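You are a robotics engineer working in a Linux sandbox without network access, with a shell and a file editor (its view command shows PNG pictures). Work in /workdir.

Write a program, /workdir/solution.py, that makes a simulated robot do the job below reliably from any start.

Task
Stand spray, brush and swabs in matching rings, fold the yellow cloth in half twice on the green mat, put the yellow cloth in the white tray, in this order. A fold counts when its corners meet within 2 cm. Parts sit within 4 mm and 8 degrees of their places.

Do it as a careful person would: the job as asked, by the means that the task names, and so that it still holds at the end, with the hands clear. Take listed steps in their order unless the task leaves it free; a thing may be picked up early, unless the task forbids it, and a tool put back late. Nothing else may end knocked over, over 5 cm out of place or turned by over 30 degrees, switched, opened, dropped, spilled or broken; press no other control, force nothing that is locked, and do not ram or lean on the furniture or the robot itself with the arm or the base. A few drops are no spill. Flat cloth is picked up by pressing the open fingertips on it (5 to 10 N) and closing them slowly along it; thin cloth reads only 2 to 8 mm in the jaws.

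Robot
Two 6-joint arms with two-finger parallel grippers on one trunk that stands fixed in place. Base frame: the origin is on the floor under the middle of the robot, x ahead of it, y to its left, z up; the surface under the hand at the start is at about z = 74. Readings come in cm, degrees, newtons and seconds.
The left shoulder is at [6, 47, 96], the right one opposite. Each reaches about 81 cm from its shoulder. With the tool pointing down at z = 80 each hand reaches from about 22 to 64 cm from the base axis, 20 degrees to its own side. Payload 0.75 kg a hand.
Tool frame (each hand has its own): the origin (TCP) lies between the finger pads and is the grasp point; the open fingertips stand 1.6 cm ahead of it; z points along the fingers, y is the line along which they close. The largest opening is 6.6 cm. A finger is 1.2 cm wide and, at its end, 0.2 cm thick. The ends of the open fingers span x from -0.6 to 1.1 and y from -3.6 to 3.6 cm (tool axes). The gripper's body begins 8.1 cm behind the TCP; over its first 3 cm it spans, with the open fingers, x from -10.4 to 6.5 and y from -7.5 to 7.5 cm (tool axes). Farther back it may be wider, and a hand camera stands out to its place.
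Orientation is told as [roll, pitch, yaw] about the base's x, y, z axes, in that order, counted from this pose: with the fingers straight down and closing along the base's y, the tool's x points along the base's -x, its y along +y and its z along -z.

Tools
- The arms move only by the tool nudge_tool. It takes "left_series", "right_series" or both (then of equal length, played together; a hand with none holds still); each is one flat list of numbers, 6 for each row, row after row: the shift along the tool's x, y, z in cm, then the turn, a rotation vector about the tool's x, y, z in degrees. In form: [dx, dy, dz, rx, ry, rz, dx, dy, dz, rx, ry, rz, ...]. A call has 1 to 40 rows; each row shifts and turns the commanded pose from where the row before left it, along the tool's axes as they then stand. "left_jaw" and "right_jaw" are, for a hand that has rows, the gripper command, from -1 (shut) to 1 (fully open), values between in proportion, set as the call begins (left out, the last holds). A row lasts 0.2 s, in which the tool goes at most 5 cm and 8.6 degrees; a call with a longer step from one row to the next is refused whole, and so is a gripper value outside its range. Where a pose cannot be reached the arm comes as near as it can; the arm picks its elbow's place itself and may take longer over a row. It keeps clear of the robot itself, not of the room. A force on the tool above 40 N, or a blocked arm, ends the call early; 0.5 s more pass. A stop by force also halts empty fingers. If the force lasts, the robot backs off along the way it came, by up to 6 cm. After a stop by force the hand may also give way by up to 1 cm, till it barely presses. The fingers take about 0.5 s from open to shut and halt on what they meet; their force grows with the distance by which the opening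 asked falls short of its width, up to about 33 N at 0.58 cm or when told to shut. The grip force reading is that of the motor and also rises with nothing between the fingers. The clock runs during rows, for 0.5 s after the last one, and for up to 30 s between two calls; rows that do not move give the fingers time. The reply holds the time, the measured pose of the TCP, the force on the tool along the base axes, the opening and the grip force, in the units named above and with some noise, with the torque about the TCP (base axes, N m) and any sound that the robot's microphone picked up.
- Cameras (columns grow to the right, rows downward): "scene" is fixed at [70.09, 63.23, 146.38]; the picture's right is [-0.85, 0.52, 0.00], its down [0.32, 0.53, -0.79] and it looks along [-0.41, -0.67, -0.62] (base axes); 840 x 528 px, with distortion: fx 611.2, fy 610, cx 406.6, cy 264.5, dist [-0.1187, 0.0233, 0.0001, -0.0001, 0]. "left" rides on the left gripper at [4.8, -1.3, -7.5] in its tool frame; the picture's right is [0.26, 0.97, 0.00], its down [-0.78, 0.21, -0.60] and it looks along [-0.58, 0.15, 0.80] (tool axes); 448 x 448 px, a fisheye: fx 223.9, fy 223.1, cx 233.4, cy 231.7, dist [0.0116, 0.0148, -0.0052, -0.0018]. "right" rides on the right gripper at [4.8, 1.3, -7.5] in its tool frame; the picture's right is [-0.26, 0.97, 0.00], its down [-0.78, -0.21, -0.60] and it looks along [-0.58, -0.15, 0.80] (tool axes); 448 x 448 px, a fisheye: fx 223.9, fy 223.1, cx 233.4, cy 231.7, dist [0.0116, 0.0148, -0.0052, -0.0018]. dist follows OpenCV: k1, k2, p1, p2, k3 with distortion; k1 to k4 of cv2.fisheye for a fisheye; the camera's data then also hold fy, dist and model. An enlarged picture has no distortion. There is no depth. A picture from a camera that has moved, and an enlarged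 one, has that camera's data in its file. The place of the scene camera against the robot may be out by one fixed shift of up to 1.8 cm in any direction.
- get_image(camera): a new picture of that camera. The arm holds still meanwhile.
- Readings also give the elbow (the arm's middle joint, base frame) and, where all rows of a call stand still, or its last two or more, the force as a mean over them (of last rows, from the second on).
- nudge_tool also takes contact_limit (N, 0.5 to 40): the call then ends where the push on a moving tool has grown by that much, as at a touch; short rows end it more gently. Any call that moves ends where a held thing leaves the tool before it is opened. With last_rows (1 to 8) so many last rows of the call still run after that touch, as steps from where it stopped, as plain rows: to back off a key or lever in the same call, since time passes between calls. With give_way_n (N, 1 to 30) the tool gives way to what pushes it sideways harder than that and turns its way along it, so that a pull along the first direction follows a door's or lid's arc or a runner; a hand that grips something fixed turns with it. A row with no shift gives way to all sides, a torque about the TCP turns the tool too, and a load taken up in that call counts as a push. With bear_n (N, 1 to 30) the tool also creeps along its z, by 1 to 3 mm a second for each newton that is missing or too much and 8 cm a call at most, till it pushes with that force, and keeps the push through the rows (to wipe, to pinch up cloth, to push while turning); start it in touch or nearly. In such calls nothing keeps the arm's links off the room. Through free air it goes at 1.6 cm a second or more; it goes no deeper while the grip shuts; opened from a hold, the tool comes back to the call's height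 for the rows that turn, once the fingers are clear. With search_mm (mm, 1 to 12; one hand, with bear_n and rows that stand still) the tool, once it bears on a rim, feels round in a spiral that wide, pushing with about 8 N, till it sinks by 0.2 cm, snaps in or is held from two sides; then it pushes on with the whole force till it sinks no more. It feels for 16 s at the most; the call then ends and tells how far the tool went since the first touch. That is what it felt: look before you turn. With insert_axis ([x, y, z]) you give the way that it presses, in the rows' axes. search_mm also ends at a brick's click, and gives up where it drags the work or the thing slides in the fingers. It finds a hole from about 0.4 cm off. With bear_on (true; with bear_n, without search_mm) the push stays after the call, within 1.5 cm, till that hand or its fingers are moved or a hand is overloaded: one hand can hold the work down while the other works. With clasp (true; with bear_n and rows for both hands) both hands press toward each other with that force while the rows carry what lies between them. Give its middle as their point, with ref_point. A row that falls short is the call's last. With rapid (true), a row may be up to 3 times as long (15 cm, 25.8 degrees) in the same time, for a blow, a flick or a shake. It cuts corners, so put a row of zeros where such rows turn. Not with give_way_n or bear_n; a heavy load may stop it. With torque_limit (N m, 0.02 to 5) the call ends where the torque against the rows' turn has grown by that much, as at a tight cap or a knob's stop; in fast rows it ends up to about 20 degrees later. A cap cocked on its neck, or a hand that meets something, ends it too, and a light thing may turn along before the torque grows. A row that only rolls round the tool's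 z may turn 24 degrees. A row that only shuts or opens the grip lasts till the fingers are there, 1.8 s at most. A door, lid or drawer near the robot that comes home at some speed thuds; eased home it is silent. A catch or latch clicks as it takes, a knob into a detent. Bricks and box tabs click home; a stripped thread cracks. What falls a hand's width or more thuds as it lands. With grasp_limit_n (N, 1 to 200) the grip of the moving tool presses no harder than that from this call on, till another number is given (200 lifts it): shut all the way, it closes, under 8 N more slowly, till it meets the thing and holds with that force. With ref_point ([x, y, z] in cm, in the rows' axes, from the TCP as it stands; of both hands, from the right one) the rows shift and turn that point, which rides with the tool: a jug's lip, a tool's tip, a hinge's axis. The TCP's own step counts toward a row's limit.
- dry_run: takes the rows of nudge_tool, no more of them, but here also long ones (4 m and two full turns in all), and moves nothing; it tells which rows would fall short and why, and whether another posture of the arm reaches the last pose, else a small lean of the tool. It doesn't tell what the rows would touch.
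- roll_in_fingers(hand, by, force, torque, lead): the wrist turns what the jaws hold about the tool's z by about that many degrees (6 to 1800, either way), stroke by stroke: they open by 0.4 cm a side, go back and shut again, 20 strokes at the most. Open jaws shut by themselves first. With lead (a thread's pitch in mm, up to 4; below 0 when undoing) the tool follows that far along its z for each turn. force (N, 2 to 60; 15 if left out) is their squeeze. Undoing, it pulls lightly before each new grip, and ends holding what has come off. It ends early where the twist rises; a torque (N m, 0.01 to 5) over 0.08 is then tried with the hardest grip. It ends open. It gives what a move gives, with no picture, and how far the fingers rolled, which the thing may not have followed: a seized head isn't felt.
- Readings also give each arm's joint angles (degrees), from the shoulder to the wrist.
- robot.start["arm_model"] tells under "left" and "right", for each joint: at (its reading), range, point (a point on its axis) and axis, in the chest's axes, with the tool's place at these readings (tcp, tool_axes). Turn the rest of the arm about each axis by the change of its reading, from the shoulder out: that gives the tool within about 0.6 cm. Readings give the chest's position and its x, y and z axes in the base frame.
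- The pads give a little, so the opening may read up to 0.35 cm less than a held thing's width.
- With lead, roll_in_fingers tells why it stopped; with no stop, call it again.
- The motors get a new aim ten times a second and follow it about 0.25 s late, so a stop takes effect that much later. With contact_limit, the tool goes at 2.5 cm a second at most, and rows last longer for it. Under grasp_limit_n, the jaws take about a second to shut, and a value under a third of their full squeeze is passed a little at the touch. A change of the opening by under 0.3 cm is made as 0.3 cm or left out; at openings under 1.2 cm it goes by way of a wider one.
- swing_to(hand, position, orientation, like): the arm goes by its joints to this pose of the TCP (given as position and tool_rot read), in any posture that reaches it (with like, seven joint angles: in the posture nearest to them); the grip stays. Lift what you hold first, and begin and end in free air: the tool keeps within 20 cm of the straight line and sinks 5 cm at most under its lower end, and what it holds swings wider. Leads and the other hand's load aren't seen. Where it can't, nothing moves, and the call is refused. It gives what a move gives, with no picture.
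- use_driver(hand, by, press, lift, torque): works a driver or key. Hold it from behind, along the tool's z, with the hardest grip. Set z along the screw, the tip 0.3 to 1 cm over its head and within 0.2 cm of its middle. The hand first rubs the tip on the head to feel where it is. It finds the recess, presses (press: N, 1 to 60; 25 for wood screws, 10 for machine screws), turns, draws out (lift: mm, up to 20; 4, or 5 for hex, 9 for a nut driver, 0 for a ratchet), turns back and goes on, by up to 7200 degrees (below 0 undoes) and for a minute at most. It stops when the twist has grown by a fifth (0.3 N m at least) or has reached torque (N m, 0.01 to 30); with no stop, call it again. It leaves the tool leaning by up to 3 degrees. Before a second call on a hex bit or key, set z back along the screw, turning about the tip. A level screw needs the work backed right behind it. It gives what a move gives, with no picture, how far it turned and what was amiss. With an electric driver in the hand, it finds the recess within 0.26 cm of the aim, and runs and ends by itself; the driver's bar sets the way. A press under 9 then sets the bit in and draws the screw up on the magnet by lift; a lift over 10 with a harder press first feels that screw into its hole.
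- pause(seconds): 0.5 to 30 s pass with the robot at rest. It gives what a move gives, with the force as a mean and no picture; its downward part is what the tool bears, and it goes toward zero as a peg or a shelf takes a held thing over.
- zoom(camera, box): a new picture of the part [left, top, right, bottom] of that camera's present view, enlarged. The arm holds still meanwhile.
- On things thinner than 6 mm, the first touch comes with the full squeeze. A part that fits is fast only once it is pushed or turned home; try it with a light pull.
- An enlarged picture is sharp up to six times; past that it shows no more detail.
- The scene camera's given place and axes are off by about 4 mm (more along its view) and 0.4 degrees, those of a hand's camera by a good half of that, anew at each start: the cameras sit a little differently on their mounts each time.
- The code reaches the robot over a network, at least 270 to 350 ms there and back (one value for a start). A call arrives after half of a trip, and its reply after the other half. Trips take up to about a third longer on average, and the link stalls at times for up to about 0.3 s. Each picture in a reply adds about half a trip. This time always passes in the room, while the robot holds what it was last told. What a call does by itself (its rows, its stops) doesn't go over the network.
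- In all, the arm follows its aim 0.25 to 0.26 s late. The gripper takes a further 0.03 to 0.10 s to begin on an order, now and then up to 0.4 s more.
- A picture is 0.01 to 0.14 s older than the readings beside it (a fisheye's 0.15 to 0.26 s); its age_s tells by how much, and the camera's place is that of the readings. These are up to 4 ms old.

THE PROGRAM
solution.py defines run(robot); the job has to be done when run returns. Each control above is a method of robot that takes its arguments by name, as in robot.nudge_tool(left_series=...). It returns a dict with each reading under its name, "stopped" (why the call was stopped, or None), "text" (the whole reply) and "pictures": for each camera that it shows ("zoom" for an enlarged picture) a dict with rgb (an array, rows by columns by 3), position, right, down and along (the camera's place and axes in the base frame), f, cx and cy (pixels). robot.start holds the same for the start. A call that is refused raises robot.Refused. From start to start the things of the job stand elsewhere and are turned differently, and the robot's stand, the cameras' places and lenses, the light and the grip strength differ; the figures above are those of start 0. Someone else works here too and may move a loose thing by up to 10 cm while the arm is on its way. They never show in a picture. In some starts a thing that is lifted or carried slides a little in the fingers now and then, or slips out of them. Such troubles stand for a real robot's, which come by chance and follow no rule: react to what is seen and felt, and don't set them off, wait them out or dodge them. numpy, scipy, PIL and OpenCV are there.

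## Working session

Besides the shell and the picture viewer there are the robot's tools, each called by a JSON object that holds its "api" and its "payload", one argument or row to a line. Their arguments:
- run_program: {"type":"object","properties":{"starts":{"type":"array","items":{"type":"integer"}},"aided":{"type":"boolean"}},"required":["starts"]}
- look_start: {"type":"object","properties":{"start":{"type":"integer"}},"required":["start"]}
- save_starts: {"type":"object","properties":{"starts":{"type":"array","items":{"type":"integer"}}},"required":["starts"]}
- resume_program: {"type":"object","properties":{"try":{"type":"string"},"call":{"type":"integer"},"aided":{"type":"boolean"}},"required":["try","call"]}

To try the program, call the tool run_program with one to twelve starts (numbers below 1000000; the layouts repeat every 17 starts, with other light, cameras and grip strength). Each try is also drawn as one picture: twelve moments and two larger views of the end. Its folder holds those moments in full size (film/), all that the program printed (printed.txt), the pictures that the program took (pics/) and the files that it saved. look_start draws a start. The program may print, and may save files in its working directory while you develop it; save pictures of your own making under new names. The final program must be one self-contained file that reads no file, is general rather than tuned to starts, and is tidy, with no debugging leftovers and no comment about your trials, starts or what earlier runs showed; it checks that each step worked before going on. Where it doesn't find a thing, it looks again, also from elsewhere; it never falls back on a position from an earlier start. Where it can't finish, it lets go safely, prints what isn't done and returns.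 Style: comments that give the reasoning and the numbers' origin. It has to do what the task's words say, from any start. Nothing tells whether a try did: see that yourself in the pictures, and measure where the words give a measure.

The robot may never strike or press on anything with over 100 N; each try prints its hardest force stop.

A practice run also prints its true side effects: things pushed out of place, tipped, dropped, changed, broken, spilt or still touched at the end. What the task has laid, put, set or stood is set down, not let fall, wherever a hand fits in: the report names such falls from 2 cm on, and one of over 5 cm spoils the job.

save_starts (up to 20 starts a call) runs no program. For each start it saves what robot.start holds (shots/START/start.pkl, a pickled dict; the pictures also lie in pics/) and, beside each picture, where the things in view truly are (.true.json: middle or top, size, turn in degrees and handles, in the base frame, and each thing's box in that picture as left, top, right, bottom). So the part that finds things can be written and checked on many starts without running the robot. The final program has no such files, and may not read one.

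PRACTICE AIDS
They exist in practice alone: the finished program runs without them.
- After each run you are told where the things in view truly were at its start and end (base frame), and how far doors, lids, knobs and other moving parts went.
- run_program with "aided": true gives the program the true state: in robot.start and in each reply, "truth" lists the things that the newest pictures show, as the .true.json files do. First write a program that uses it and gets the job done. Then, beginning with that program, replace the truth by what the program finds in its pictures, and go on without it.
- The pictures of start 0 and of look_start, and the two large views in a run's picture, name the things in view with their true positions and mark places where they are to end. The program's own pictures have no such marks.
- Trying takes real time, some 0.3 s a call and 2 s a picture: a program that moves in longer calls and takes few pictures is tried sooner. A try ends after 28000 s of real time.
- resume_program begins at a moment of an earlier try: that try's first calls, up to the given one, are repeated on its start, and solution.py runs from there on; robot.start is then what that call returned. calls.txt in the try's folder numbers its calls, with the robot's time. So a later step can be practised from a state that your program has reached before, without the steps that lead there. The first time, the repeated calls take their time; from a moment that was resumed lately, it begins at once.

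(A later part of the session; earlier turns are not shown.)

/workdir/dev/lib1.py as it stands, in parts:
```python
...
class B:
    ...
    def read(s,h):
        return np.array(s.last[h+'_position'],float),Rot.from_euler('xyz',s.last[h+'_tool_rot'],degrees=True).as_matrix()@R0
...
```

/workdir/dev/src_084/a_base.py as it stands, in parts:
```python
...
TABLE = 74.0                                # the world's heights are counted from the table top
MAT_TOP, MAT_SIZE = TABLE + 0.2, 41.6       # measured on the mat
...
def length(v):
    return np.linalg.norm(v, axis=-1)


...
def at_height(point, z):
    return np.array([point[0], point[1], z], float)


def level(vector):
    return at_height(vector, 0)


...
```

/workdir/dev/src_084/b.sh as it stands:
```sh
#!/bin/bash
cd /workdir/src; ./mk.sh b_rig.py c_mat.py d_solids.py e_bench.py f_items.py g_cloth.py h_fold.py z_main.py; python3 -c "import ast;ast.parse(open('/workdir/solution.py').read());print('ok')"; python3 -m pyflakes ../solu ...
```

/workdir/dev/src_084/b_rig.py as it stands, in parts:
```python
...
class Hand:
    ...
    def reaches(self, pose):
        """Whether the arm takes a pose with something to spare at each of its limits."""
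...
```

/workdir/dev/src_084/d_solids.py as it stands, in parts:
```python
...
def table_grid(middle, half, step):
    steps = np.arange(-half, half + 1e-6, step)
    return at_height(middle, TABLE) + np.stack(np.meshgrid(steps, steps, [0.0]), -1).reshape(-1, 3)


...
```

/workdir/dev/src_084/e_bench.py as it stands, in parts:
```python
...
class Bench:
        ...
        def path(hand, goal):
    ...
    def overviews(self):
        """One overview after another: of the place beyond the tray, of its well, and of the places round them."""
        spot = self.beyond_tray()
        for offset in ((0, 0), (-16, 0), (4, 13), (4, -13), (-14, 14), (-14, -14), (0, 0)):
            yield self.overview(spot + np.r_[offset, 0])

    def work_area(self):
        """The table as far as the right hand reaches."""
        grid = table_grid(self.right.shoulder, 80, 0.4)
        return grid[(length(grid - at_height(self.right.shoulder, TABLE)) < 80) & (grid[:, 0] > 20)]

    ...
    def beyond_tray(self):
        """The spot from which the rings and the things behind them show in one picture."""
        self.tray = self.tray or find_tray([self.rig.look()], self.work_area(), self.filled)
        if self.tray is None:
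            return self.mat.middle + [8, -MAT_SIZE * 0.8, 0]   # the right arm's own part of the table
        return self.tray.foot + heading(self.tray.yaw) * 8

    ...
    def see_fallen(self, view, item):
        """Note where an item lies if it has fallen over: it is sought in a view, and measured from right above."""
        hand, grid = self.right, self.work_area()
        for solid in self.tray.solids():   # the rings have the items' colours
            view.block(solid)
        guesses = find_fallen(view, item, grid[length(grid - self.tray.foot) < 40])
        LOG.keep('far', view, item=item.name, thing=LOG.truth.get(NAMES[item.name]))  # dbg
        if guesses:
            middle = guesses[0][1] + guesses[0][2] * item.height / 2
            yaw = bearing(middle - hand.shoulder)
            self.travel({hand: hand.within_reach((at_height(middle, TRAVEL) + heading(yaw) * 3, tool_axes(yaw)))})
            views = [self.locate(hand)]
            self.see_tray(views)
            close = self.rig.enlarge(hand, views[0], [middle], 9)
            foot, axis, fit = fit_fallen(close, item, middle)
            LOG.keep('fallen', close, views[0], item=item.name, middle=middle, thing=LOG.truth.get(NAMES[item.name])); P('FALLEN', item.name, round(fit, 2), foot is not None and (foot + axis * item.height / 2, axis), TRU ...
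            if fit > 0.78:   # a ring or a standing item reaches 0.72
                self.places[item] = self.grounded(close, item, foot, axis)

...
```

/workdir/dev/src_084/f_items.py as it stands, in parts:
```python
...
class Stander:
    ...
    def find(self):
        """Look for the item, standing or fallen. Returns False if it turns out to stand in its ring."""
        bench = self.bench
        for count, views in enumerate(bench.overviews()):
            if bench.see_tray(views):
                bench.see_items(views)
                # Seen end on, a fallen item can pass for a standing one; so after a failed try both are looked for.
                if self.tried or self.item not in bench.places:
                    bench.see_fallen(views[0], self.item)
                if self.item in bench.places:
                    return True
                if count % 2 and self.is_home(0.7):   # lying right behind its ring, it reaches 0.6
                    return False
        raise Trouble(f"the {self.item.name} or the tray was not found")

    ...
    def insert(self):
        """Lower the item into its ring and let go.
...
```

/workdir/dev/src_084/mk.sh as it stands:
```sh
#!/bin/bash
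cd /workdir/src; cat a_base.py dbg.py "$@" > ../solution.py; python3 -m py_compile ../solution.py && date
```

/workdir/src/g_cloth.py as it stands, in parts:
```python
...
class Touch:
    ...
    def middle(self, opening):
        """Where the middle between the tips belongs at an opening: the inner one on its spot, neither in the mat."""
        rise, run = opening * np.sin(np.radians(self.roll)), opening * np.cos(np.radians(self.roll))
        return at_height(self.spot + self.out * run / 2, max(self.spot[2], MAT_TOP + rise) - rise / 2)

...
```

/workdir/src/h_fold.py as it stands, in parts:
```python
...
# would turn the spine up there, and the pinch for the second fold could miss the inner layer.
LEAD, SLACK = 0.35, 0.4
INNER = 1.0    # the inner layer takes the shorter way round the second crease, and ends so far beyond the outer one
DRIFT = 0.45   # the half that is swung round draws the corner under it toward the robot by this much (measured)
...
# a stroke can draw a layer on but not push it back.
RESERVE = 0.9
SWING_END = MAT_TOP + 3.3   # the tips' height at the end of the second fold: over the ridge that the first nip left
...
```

```bash
cd /workdir; cat > dev/s18.py <<'E'
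import sys,glob,re,numpy as np
def vec(l):
    a,b=[np.array(x.split(),float) for x in re.search(r'a \[([^\]]*)\] b \[([^\]]*)\]',l).groups()]; return a,b,float(re.search(r'max (\S+)',l)[1])
rows=[]
for r in sys.argv[1:]:
  for d in sorted(glob.glob(f'runs/{r}_*')):
    L=open(d+'/out.txt').read().split('\n')
    p=[i for i,l in enumerate(L) if ' SHEAR' in l]; e=[i for i,l in enumerate(L) if ' EVEN' in l]
    if not p or not e or ' TOP a' not in L[e[0]-1] or 'PINCHED' not in L[p[-1]-1]: continue
    lips=[np.array(re.search(r'\[([^\]]*)\]',[l for l in L[:p[-1]] if 'lips '+h in l][-1])[1].split(),float) for h in ('left','right')]
    a,b,m=vec(L[e[0]-1]); pp=L[p[-1]-1].split(); sh=[np.array(x.split(),float) for x in re.findall(r'\[([^\]]*)\]',L[p[-1]])]
    y=float(re.search(r'c0 \[\s*\S+\s+(\S+)',L[e[0]-1])[1])
    rows.append((d[5:],[*lips[0],*lips[1],float(pp[4]),float(pp[6]),sh[0][1],sh[1][0],sh[1][1],y,a[0],b[0],a[1]-a[2],b[1]-b[2]]))
X=np.array([r[1] for r in rows]); names='La Lb Ra Rb grip d s1b s2a s2b y a3 b3 ga gb'.split()
np.set_printoptions(precision=2,suppress=True,linewidth=160)
print(len(X)); print(names); print(X.mean(0)); print(X.std(0))
C=np.corrcoef(X.T)
for k in (10,11,12,13): print(names[k],C[k])
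for k in (10,11,12,13):
    A=np.c_[X[:,[0,1,2,3,4,5,6]],np.ones(len(X))]; w=np.linalg.lstsq(A,X[:,k],rcond=None)[0]; print(names[k],w,(A@w-X[:,k]).std().round(2))
for r in sorted(rows,key=lambda r:-r[1][12])[:10]: print(r[0],np.array(r[1]))
E
python3 dev/s18.py 076 077 078 079 080 081 083 084 085 086
```

```text
Traceback (most recent call last):
  File "/workdir/dev/s18.py", line 10, in <module>
    lips=[np.array(re.search(r'\[([^\]]*)\]',[l for l in L[:p[-1]] if 'lips '+h in l][-1])[1].split(),float) for h in ('left','right')]
                                             ~~~~~~~~~~~~~~~~~~~~~~~~~~~~~~~~~~~~~~~~^^^^
IndexError: list index out of range
```

```bash
cd /workdir; sed -i "s/    if not p or not e or/    if not p or not e or not any('lips right' in l for l in L[:p[-1]]) or/" dev/s18.py; python3 dev/s18.py 076 077 078 079 080 081 083 084 085 086
```

```text
71
['La', 'Lb', 'Ra', 'Rb', 'grip', 'd', 's1b', 's2a', 's2b', 'y', 'a3', 'b3', 'ga', 'gb']
[-0.24 -0.25 -0.03 -0.25  0.24  2.05 -0.17 -0.04 -0.02 21.37 -0.05 -0.72  0.92 -0.16]
[0.22 0.25 0.22 0.21 0.07 0.15 0.13 0.06 0.1  2.98 0.23 0.44 0.35 0.38]
a3 [ 0.53 -0.32  0.52  0.39  0.2   0.15  0.14  0.01 -0.04  0.14  1.   -0.65 -0.38  0.41]
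b3 [-0.01  0.53 -0.01 -0.24  0.15 -0.   -0.21  0.09 -0.06 -0.2  -0.65  1.   -0.02 -0.03]
ga [-0.52  0.27 -0.57 -0.47 -0.08  0.01 -0.06 -0.19 -0.06  0.05 -0.38 -0.02  1.   -0.78]
gb [ 0.39 -0.17  0.37  0.45  0.38 -0.22  0.05  0.15  0.13 -0.24  0.41 -0.03 -0.78  1.  ]
a3 [ 0.28 -0.09  0.28 -0.02  0.21 -0.07  0.06  0.1 ] 0.19
b3 [ 0.86  1.23 -0.01 -0.12 -0.23 -0.12 -0.21  0.04] 0.35
ga [-0.43 -0.15 -0.61 -0.2   0.59  0.47 -0.13 -0.42] 0.27
gb [ 0.75  0.23 -0.34  0.77  1.5  -0.84  0.01  1.64] 0.29
080_start100083 [-0.5   0.8  -0.3  -1.2   0.39  2.2  -0.    0.    0.   19.7  -0.5   0.8   2.2  -1.4 ]
076_start100055 [-0.5  -0.2  -0.3  -0.4   0.26  2.   -0.1  -0.1   0.   22.8  -0.3  -0.7   1.5  -0.6 ]
083_start100109 [-0.2  -0.4  -0.2  -0.5   0.22  2.1  -0.3  -0.1  -0.2  22.   -0.3  -0.7   1.5  -1.  ]
085_start100134 [-0.5  -0.3  -0.2  -0.2   0.22  2.   -0.1  -0.2   0.   18.   -0.4  -0.7   1.5  -0.5 ]
086_start100137 [-0.5  -0.3  -0.2  -0.3   0.24  2.1  -0.1   0.    0.1  23.3  -0.1  -1.1   1.5  -0.6 ]
086_start100139 [-0.4  -0.3  -0.1  -0.4   0.21  2.1  -0.3  -0.2  -0.1  22.9  -0.3  -0.6   1.4  -0.7 ]
080_start100070 [-0.5 -0.1 -0.2 -0.2  0.2  2.1 -0.1 -0.1 -0.1 22.9 -0.2 -0.6  1.3 -0.4]
080_start100075 [-0.3  -0.3  -0.2  -0.4   0.25  2.1  -0.1  -0.   -0.1  22.9  -0.1  -0.8   1.3  -0.4 ]
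083_start100101 [-0.2  -0.3  -0.3  -0.2   0.22  1.9  -0.2  -0.1   0.   15.2  -0.2  -0.6   1.3  -0.3 ]
083_start100102 [-0.2 -0.4 -0.  -0.1  0.2  2.  -0.2 -0.1  0.  22.5 -0.1 -0.8  1.3 -0.3]
```

```bash
cd /workdir; grep -B3 -A3 -E "STUCK" runs/086_start100148/out.txt | cut -c1-330; echo; grep -B2 -A2 "text" runs/086_start100142/out.txt | cut -c1-330; cd src; python3 - <<'E'
import sys; sys.path.insert(0,'../dev'); from ed import sub
sub('h_fold.py','LEAD, SLACK = 0.35, 0.4','LEAD, SLACK = 0.6, 0.4')
sub('h_fold.py','INNER = 1.0    # the inner layer takes the shorter way round the second crease, and ends so far beyond the outer one','INNER = 0.75   # the inner layer takes the shorter way round the second crease, and ends so far beyond the outer one')
sub('h_fold.py','RESERVE = 0.9','RESERVE = 0.7')
E
```

```text
#15 t=24   fallen 1.1 0.78 [ 77.53 -22.07  77.84] [ 0.94  0.17 -0.29]
#15 t=24   fallen 3.3 0.67 [ 72.96 -22.9   78.9 ] [0.98 0.17 0.  ]
#16 t=34    text: None ["right hand out of reach, approached as far as the arm can: row 6 (row 6: the arm can't take that pose from this posture; short by 1.7 cm and 3.0 degrees)"]
#16 t=34 STUCK ['right']
#18 t=41    text: None ['right hand out of reach, approached as far as the arm can: row 20 (row 20: joint 2, 4 at its end (1 is at the shoulder); short by 2.5 cm and 6.0 degrees)']
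#19 t=41 locate right [0. 0. 0.] [0. 0. 0.]  0
#19 t=41 tray marks 0 0 0 0.0
--
#20 t=41   fallen 3.3 0.55
#20 t=41 FALLEN spray 0 False ([67.2, -24.4, 79.6], 0)
#21 t=45    text: None ['right hand out of reach, approached as far as the arm can: row 1 (row 1: joint 2, 4 at its end (1 is at the shoulder); short by 0.4 cm and 5.0 degrees)']
#21 t=45 STUCK ['right']
#24 t=52 locate right [0.01 0.07 0.09] [-1.06  0.5  -0.1 ]  144
#24 t=52 tray marks 25 25 127 0.7697431992399394
#24 t=52 tray 30 [ 52.34 -25.19] -0.5 0.61 hand -0.2 [-0.2 -2. ] ([41.8, -25.0, 75.7], 0)

#99 t=182   touch left 0 [-0.01  0.08 -0.18] [-6.4, 2.8, 12.5]
#99 t=182   touch right 8 [0.48 0.16 0.16] [-7.4, -6.3, 9.0]
#100 t=189    text: None ['right hand out of reach, approached as far as the arm can: row 12 (row 12: joint 2 at its end (1 is at the shoulder); short by 0.0 cm and 0.0 degrees)']
#102 t=191 NIP left 4.4 -0.0 0.18
#102 t=191 NIP right 4.4 0.5 0.81
```

```bash
cd /workdir; sed -n 1,48p runs/086_start100148/out.txt | cut -c1-170; sed -n 140,320p src/d_solids.py
```

```text
#4 t=3 survey [342, 281] [-0.42  0.01  0.01  0.69 -1.15  2.52 -0.05 -0.02 -0.06] [ 0.5  -0.08 -0.03 -1.29 -0.57  4.38 -0.25  0.12 -0.01]
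#4 t=3 mat [47.29  7.83 74.2 ] 0.0 [ 0.18 -0.33 -0.1 ] [-0.18  0.33  0.07]
#6 t=6 tray marks 0 0 0 0.0
#8 t=10 locate right [-0.   -0.02 -0.02] [-0.16 -0.08  0.21]  90
#9 t=10 tray marks 25 25 91 0.7623332281840884
#9 t=10 tray 1 [ 51.93 -24.96] 0.0 0.75 hand -0.06 [0.6 0.3] ([41.8, -25.0, 75.7], 0)
#9 t=10 found brush [ 61.55 -25.06  73.76] 2 0.98 ([61.3, -25.4, 78.2], 0)
#9 t=10 found swabs [ 63.07 -31.61  73.55] 2 1.0 ([62.6, -31.8, 78.0], 0)
#9 t=10   fallen 0.1 0.67 [ 74.5  -21.82  75.7 ] [1. 0. 0.]
#9 t=10   fallen 1.1 0.83 [ 78.87 -21.57  75.56] [-0.94 -0.17  0.29]
#9 t=10   fallen 1.1 0.76 [ 71.53 -22.87  77.84] [ 0.94  0.17 -0.29]
#9 t=10   fallen 3.3 0.67 [ 69.36 -23.3   78.9 ] [0.98 0.17 0.  ]
#11 t=17 locate right [0. 0. 0.] [0. 0. 0.]  0
#11 t=17 tray marks 0 0 0 0.0
#11 t=17 tray 15 [ 51.93 -24.96] 0.0 0.0 hand 0.0 [0. 0.] ([41.8, -25.0, 75.7], 0)
#12 t=17   fallen 0.1 0.55
#12 t=17   fallen 1.1 0.55
#12 t=17   fallen 1.1 0.55
#12 t=17   fallen 3.3 0.55
#12 t=17 FALLEN spray 0 False ([67.2, -24.4, 79.6], 0)
#14 t=24 locate right [-0.06 -0.22 -0.01] [-0.26 -0.47 -0.23]  140
#15 t=24 tray marks 25 25 191 0.6475860200536635
#15 t=24 tray 30 [ 52.06 -25.05] -0.5 0.58 hand -0.38 [ 1.5 -0.5] ([41.8, -25.0, 75.7], 0)
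#15 t=24 found brush [ 61.98 -25.1   73.92] 2 0.86 ([61.3, -25.4, 78.2], 0)
#15 t=24 found swabs [ 62.8  -31.82  74.  ] 2 0.0 ([62.6, -31.8, 78.0], 0)
#15 t=24 found swabs [ 23.64 -26.46  73.99] 1 0.87 ([62.6, -31.8, 78.0], 0)
#15 t=24   fallen 0.1 0.67 [ 85.5  -21.02  75.7 ] [-1.  0.  0.]
#15 t=24   fallen 1.1 0.85 [ 84.47 -20.37  75.56] [-0.94 -0.17  0.29]
#15 t=24   fallen 1.1 0.78 [ 77.53 -22.07  77.84] [ 0.94  0.17 -0.29]
#15 t=24   fallen 3.3 0.67 [ 72.96 -22.9   78.9 ] [0.98 0.17 0.  ]
#16 t=34    text: None ["right hand out of reach, approached as far as the arm can: row 6 (row 6: the arm can't take that pose from this posture; short by 1.7 cm and 3.0 
#16 t=34 STUCK ['right']
#18 t=41    text: None ['right hand out of reach, approached as far as the arm can: row 20 (row 20: joint 2, 4 at its end (1 is at the shoulder); short by 2.5 cm and 6.0 
#19 t=41 locate right [0. 0. 0.] [0. 0. 0.]  0
#19 t=41 tray marks 0 0 0 0.0
#19 t=41 tray 15 [ 52.06 -25.05] -0.5 0.0 hand 0.0 [0. 0.] ([41.8, -25.0, 75.7], 0)
#20 t=41   fallen 0.1 0.55
#20 t=41   fallen 1.1 0.55
#20 t=41   fallen 1.1 0.55
#20 t=41   fallen 3.3 0.55
#20 t=41 FALLEN spray 0 False ([67.2, -24.4, 79.6], 0)
#21 t=45    text: None ['right hand out of reach, approached as far as the arm can: row 1 (row 1: joint 2, 4 at its end (1 is at the shoulder); short by 0.4 cm and 5.0 de
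#21 t=45 STUCK ['right']
#24 t=52 locate right [0.01 0.07 0.09] [-1.06  0.5  -0.1 ]  144
#24 t=52 tray marks 25 25 127 0.7697431992399394
#24 t=52 tray 30 [ 52.34 -25.19] -0.5 0.61 hand -0.2 [-0.2 -2. ] ([41.8, -25.0, 75.7], 0)
#24 t=52 RESULT spray 0.0 ([67.2, -24.4, 79.6], 0) ([41.8, -25.0, 75.7], 0)
#26 t=59 locate right [-0.06  0.19 -0.05] [ 0.27  1.23 -0.24]  148
    peak = np.argmax(steps * (1 - 0.35 * (offsets / span) ** 2), 1)
    height = steps[np.arange(len(points)), peak]
    mass = np.clip(steps - 0.6 * height[:, None], 0, None) + 1e-9
    mass *= np.abs(offsets - offsets[peak][:, None]) < 1.5 * half
    return mass @ offsets / mass.sum(1), (height > 0.1) & (peak > 0) & (peak < 24), pixel


def fit_edges(views, outline, spread, reach=1.0):
    """Least squares fit of outline(x, view) to the edges in some views, from x = 0 give or take `spread`.

    Returns x and the share of the visible outline that then lies on an edge.
    """
    x, prior = np.zeros(len(spread)), np.diag(np.array(spread, float) ** -2)
    for limit in np.r_[np.geomspace(reach, 0.15, 5), 0.1, 0.1]:
        slopes, misses, weights, fits = [], [], [], []
        for view in views:
            varied = [outline(x + 1e-3 * step, view) for step in np.eye(len(x))]
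            for part, (colour, points, normals) in enumerate(outline(x, view)):
                miss, found, pixel = nearest_edges(view, colour, points, normals, limit)
                seen = view.shows(points)
                noise = np.hypot(0.8 * pixel, 0.015)
                scale = max(limit / 4, noise)
                slopes.append(np.stack([((other[part][1] - points) * normals).sum(1) / 1e-3 for other in varied], 1))
                misses.append(miss)
                weights.append((found & seen) / (1 + (miss / scale) ** 2) ** 2 / noise ** 2)
                fits.append((found & (np.abs(miss) < 1.5 * scale))[seen])
                LOG.edges(view, points, seen, found & (np.abs(miss) < 1.5 * scale), limit == reach and part == 0 and view is views[0])  # dbg
        slopes, misses, weights, fits = map(np.concatenate, (slopes, misses, weights, fits))
        x = x + np.linalg.solve(slopes.T * weights @ slopes + prior, slopes.T @ (weights * misses) - prior @ x)
    LOG.draw(slopes.T * weights @ slopes + prior)  # dbg
    return x, fits.sum() / max(len(fits), 20)


def fit_item(views, item, foot, axis, spread, lean, reach=1.0):
    """An item's foot and axis near a guess, and how well they fit. It leans about the place of the grip."""
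    first = across(axis, np.array([0.48, 0.6, 0.64]))
    sideways = np.array([first, np.cross(axis, first)])

    def place(x):
        leant = unit(axis + np.radians(x[3:]) @ sideways)
        return foot + x[:3] + item.grip * (axis - leant), leant

    x, fit = fit_edges(views, lambda x, view: item.outline(*place(x), view.eye), [*spread, lean, lean], reach)
    return *place(x), fit


class Tray:
    """The tray, placed by the foot of its middle ring and the bearing from its well to its rings."""

    def __init__(self, foot, yaw, filled):
        self.foot, self.yaw, self.filled = foot, yaw, filled   # filled: the items that stand in it
        self.middle = foot - turn(UP * yaw) @ RING_FROM_MIDDLE
        self.well = self.middle + turn(UP * yaw) @ WELL_FROM_MIDDLE

    def ring(self, item):
        return self.foot + heading(self.yaw + 90) * item.slot

    def holds(self, points, margin=0.0):
        local = (points - self.middle) @ turn(UP * self.yaw)
        return (np.abs(local[..., :2]) < TRAY_SIZE / 2 + margin).all(-1)

    def solids(self):
        return ([tube(self.ring(item), UP, item.rim, 2, RING_HEIGHT) for item in ITEMS]
                + [item.surface(self.ring(item), UP) for item in self.filled])

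    def walls(self):
        """Both edges of the walls' tops, which are lit even where the rings stand in deep shade."""
        (long, wide), points, normals = (TRAY_SIZE - WALL) / 2, [], []
        divider = WELL_FROM_MIDDLE[0] + (WELL_SIZE + WALL) / 2
        for angle, distance, half in ((0, long, wide), (0, divider, wide), (180, long, wide),
                                      (90, wide, long), (270, wide, long)):
            normal = heading(self.yaw + angle)
            line = np.outer(np.linspace(1 - half, half - 1, 14), np.cross(UP, normal))
            for side in (1, -1):
                points.append(at_height(self.middle, TRAY_RIM) + normal * (distance + side * WALL / 2) + line)
                normals.append(np.tile(normal * side, (14, 1)))
        return "white", np.concatenate(points), np.concatenate(normals)

    def outline(self, eye):
        return [part for item in ITEMS for part in item.ring_outline(self.ring(item), eye, item in self.filled)]

    def fitted(self, view, about, tilt):
        """The tray as a hand's camera shows it near this guess, and how well it fits.

        It lies flat on the table, so what it seems to float or slant is the hand's own error: the shift and
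        turn about a point that take this error out are returned too. `tilt` is the first guess of that turn.
        """
        def varied(x):
            tray = Tray(self.foot + [x[0], x[1], 0], self.yaw + x[2], self.filled)
            return tray, UP * x[3], turn([*(tilt + x[4:]), 0])

        def outline(x, view):
            tray, shift, rotation = varied(x)
            return [(colour, about + (points - about - shift) @ rotation, normals)
                    for colour, points, normals in tray.outline(view.eye) + [tray.walls()]]

        x, fit = fit_edges([view], outline, [1.0, 1.0, 4.0, 0.4, 1.5, 1.5], 1.0)
        return *varied(x), fit


def find_tray(views, grid, filled):
    """The tray from its blue and its red ring, which nothing else matches as a pair; or None."""
    def best_rings(item):
        feet = grid + UP * (TRAY_FLOOR - TABLE)
        wall = tube(np.zeros(3), UP, (item.bore + item.rim) / 2, RING_HEIGHT, RING_HEIGHT)[:12]
        feet = feet[coloured(views, item.colour, feet + UP * 2.2)]
        feet = feet[coloured(views, item.colour, feet[:, None] + wall).mean(1) > 0.4]
        marks = [contrast(views, lambda eye: item.ring_outline(foot, eye, item in filled)) for foot in feet]
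        return feet[np.argsort(marks)[::-1][:25]]

    blue, red = ITEMS[:2]
    reds, blues = best_rings(red), best_rings(blue)
    trays = [Tray(r, bearing(b - r) - 90, filled) for r in reds for b in blues
             if abs(length(b - r) - blue.slot) < 0.4]
    marks = [contrast(views, tray.outline) for tray in trays]
    P('tray marks', len(reds), len(blues), len(trays), np.max(marks, initial=0))  # dbg
    return trays[np.argmax(marks)] if trays and max(marks) > 0.3 else None


def find_standing(views, item, grid):
    """The best place on the grid for an upright item; None if nothing there looks like it."""
    feet = grid[coloured(views, item.colour, grid + UP * 1.5)]
    feet = feet[coloured(views, item.colour, feet[:, None] + np.outer([0.3, 3.0, item.body - 0.6], UP)).sum(1) >= 2]
    marks = [contrast(views, lambda eye: item.outline(foot, UP, eye)) for foot in feet]
    return feet[np.argmax(marks)] if marks and max(marks) > 0.3 else None


def find_fallen(view, item, grid):
    """Guesses (mark, foot, axis) of a fallen item, one for each way that it may lie; the best first."""
    # The spray's label covers the middle of its body, so the colour is looked for near the ends.
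    along, guesses = np.array([-0.45, -0.35, -0.25, -0.15, 0.38, 0.45]) * item.body, []
    beyond = np.array([-item.body / 2 - 1.0, item.height - item.body / 2 - 0.5])
    for rise, pitch in ((0.1, 0), (1.1, 17), (1.1, -17), (3.3, 0)):   # flat, propped on the tray, across the rings
        middles = grid + UP * (item.radius + rise)
        around = np.array([heading(angle) for angle in range(0, 360, 30)]) * 0.35 * item.body
        middles, best = middles[coloured([view], item.colour, middles[:, None] + around).any(1)], (0.55,)
        for yaw in range(0, 360, 10) if len(middles) else ():
            axis = turn(heading(yaw - 90) * pitch) @ heading(yaw)
            aside = unit(np.cross(axis, middles - view.eye))[:, None]

            def share(lengths, width):
                lines = middles[:, None] + np.outer(lengths, axis)
                return coloured([view], item.colour, np.hstack([lines + aside * width, lines - aside * width])).mean(1)

            inner, outer = 0.7 * item.radius, item.radius + 0.4
            marks = share(along, inner) - share(along, outer) - 0.3 * share(beyond, inner)
            if marks.max() > best[0]:
                middle = middles[marks == marks.max()]
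                best = marks.max(), middle[len(middle) // 2] - axis * item.body / 2, axis
        P('  fallen', rise, np.round(best[0], 2), *best[1:])  # dbg
        guesses += [best] if best[1:] else []
    return sorted(guesses, key=lambda guess: -guess[0])


def crown_shows(view, item, foot, axis):
    """How much the place of an item's cap, bristles or heads differs from the ground beside it."""
    line = foot + np.outer(np.linspace(item.body + 0.3, item.height - 0.2, 8), axis)
    aside = unit(np.cross(axis, foot - view.eye))
    steps = [view.colours(line + aside * side * 0.4 * item.crown) - view.colours(line + aside * side * (item.radius + 0.4))
             for side in (1, -1)]
    return np.minimum(*length(np.array(steps))).mean()


def fit_fallen(view, item, middle):
    """A fallen item near a place in a close view: its foot and axis, and how well they fit."""
    fits = []
    for _, foot, axis in find_fallen(view, item, table_grid(middle, 6, 0.3)):
        foot, axis = max((foot, axis), (foot + axis * item.body, -axis), key=lambda end: crown_shows(view, item, *end))
        fits.append(fit_item([view], item, foot, axis, (0.7, 0.7, 0.7), 8, 0.8))
    return max(fits, key=lambda fitted: fitted[-1], default=(None, None, 0))


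# ---------------------------------------------------------------- room for the gripper

# Lower and upper corners in the tool frame: the fingers' rail, the wrist, and the housing and the
# camera that stand out on either side (the camera is taken on both sides of the middle).
GRIPPER_BOXES = np.array([[[-3.2, -7.7, -12.0], [3.2, 7.7, -8.1]], [[-4.0, -4.0, -24.0], [4.0, 4.0, -12.0]],
                          [[-10.8, -2.6, -14.0], [-3.0, 2.6, -8.1]], [[3.0, -2.8, -10.0], [6.5, 2.8, -6.5]]])


def clearance(pose, opening, points):
```

```bash
cd /workdir; sed -n 48,75p runs/086_start100148/out.txt | cut -c1-150; ls runs/086_start100148/pics | grep png | head -14
```

```text
#26 t=59 locate right [-0.06  0.19 -0.05] [ 0.27  1.23 -0.24]  148
#26 t=59 tray marks 25 25 113 0.6781763340194497
#26 t=59 tray 30 [ 52.24 -25.26] 0.4 0.67 hand -0.15 [-0.9 -1.8] ([41.8, -25.0, 75.7], 0)
#26 t=59 RESULT spray 0.0 ([67.2, -24.4, 79.6], 0) ([41.8, -25.0, 75.7], 0)
#28 t=66 locate right [-0.16  0.16 -0.11] [0.24 1.47 0.16]  135
#29 t=66 tray 3 [ 52.09 -24.9 ] -0.2 0.75 hand 0.8 [0.3 0.3] ([41.8, -25.0, 75.7], 0)
#29 t=66 found spray [ 67.69 -24.22  74.  ] 2 0.78 ([67.2, -24.4, 79.6], 0)
#29 t=66 found brush [ 61.84 -25.19  73.79] 2 1.0 ([61.3, -25.4, 78.2], 0)
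#29 t=66 found swabs [ 63.17 -31.84  73.71] 2 1.0 ([62.6, -31.8, 78.0], 0)
#29 t=66 plan spray [ 1.3 -0.7 28.   1.1  1. ]
#31 t=72 see spray [ 67.55 -24.07  73.88]  0.82 ([67.2, -24.4, 79.6], 0)
#33 t=75 see spray [ 67.43 -24.04  73.82]  0.98 ([67.2, -24.4, 79.6], 0)
#35 t=77 see spray [ 67.33 -24.03  73.95]  0.98 ([67.2, -24.4, 79.6], 0)
#36 t=79 gripped r [ 67.31 -24.06  80.44] [  0.4 -28.6  -1.3] gap 3.08 lag [ 0.11 -0.02  0.36] F [-3.1, -1.0, 1.4]
#36 t=79 carry 5.333435375513858 10.0 -3 32 room 3.5
#38 t=84   fits [0.92] 1
#39 t=84   fits [0.89] 1
#39 t=84 held spray 0.89 change [ 0.16  0.06 -0.  ] [ 0.03 -0.27 -0.01] ([51.7, -18.8, 89.0], 1)
#40 t=84 tray 1 [ 51.75 -24.85] -0.3 0.85 hand -0.03 [0.1 1.1] ([41.8, -25.0, 75.7], 0)
#41 t=84   ring [ 51.78 -18.25  74.4 ] [0.01 0.02 0.05] 0.94
#43 t=88 tray 1 [ 51.65 -24.84] -0.2 0.88 hand -0.06 [-0.   0.3] ([41.8, -25.0, 75.7], 0)
#44 t=88   ring [ 51.67 -18.24  74.4 ] [0.   0.01 0.05] 0.9
#45 t=92 ENTER spray [0. 0.] [0.   0.02 2.3 ] [0.2, 0.1, 1.6]
#47 t=96 HOME [ 0.02  0.11 -0.13] [-0.3, -0.3, 4.2]
#52 t=103 locate right [ 0.06 -0.28 -0.14] [-0.54 -1.02 -0.53]  110
#52 t=103 tray marks 25 25 54 0.6663441940847744
#52 t=103 tray 30 [ 52.05 -25.45] 1.5 0.53 hand 0.06 [-0.  -0.2] ([41.8, -25.0, 75.7], 0)
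#52 t=103 RESULT spray 0.92 ([51.9, -18.5, 80.0], 0) ([41.8, -25.0, 75.7], 0)
000_left.png
000_right.png
000_scene.png
001_scene.png
003_left.png
004_right.png
007_scene.png
009_right.png
010_scene.png
013_right.png
014_zoom.png
017_right.png
018_scene.png
024_right.png
```

```bash
cd /workdir/runs/086_start100148/pics; python3 -c "
import cv2,numpy as np
a=cv2.imread('009_right.png');b=cv2.imread('017_right.png');c=cv2.imread('010_scene.png')
cv2.imwrite('/tmp/a.png',np.vstack([np.hstack([a,b]),np.pad(c,((0,0),(0,56),(0,0)))]))"
```

```text
(no output)
```

View /tmp/a.png

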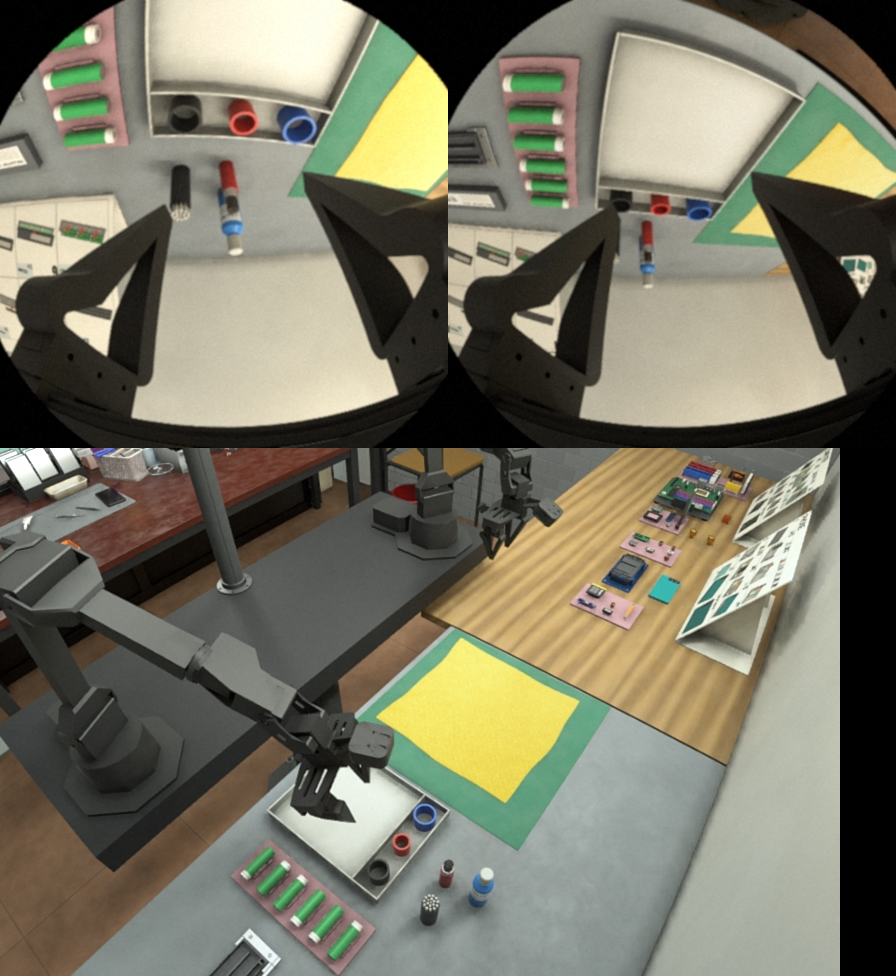

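```bash
cd /workdir/src; python3 - <<'E'
import sys; sys.path.insert(0,'../dev'); from ed import sub
sub('e_bench.py','''        """One overview after another: of the place beyond the tray, of its well, and of the places round them."""
        spot = self.beyond_tray()
        for offset in ((0, 0), (-16, 0), (4, 13), (4, -13), (-14, 14), (-14, -14), (0, 0)):''','''        """One overview after another: beyond the tray, from aside (one item may hide another), of the well, all round."""
        spot = self.beyond_tray()
        for offset in ((0, 0), (4, 13), (-16, 0), (4, -13), (-14, 14), (-14, -14), (0, 0)):''')
sub('e_bench.py','''    def work_area(self):
        """The table as far as the right hand reaches."""
        grid = table_grid(self.right.shoulder, 80, 0.4)
        return grid[(length(grid - at_height(self.right.shoulder, TABLE)) < 80) & (grid[:, 0] > 20)]''','''    def work_area(self, reach=80):
        """The table, from the mat's near edge on, as far as the right hand reaches."""
        grid = table_grid(self.right.shoulder, reach, 0.4)
        return grid[(length(level(grid - self.right.shoulder)) < reach) & (grid[:, 0] > self.mat.middle[0] - MAT_SIZE / 2)]''')
sub('e_bench.py','''        hand, grid = self.right, self.work_area()
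''','''        hand, grid = self.right, self.work_area(73)   # farther out, the hand can't get above it
''')
sub('f_items.py','''                if self.tried or self.item not in bench.places:
''','''                if self.tried or (count and self.item not in bench.places):
''')
E
cat x_drop.py; ./mk.sh b_rig.py c_mat.py d_solids.py e_bench.py f_items.py x_drop.py
```

```text
V = dict(bias=np.zeros(2))
def run(robot):
    robot = LOG.wrap(robot)
    bench = Bench(robot); rig = bench.rig; rng = np.random.default_rng(START)
    try:
        bench.survey(); bench.park(bench.left)
        for k, item in enumerate(ITEMS):
            s = Stander(bench, item); hand = s.hand
            if k != (START + 1) % 3 and s.find() and s.pick(False):
                ring = bench.tray.ring(item); share = rng.uniform(0, 1.0)
                place = s.origin + share * (ring - s.origin); s.yaw = s.plan_release(place)
                rig.move({hand: [raised(hand.pose, 9.5), s.upright_pose(at_height(place, TABLE + 9.5), s.yaw)]}, step=1.8)
                tilt = turn(hand.pose[1][:, 1] * rng.choice([-1, 1]) * rng.uniform(6, 14))
                rig.move({hand: [(hand.pose[0] + (ring - s.origin) * 0.15, tilt @ hand.pose[1])]}, step=1.2, jaws={hand: 2 * item.radius + 0.3}, hold=4)
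                s.held = None; s.tried = []
                rig.move({hand: [raised(hand.pose, 5)]}, hold=3); P('DROPPED', item.name)
            s.run(); P('DONE', item.name, TRUE(NAMES[item.name]))
    except Trouble as trouble:
        P('Trouble', trouble)
    except Exception:
        import traceback; P('Error', traceback.format_exc()[-900:].replace('\n', ' '))
    LOG.save()
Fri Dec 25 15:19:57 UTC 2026
```

```bash
cd /workdir/src; sed -i 's/s.held = None; s.tried = \[\]/s.held = None/' x_drop.py; ./mk.sh b_rig.py c_mat.py d_solids.py e_bench.py f_items.py x_drop.py
```

```text
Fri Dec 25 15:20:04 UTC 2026
```

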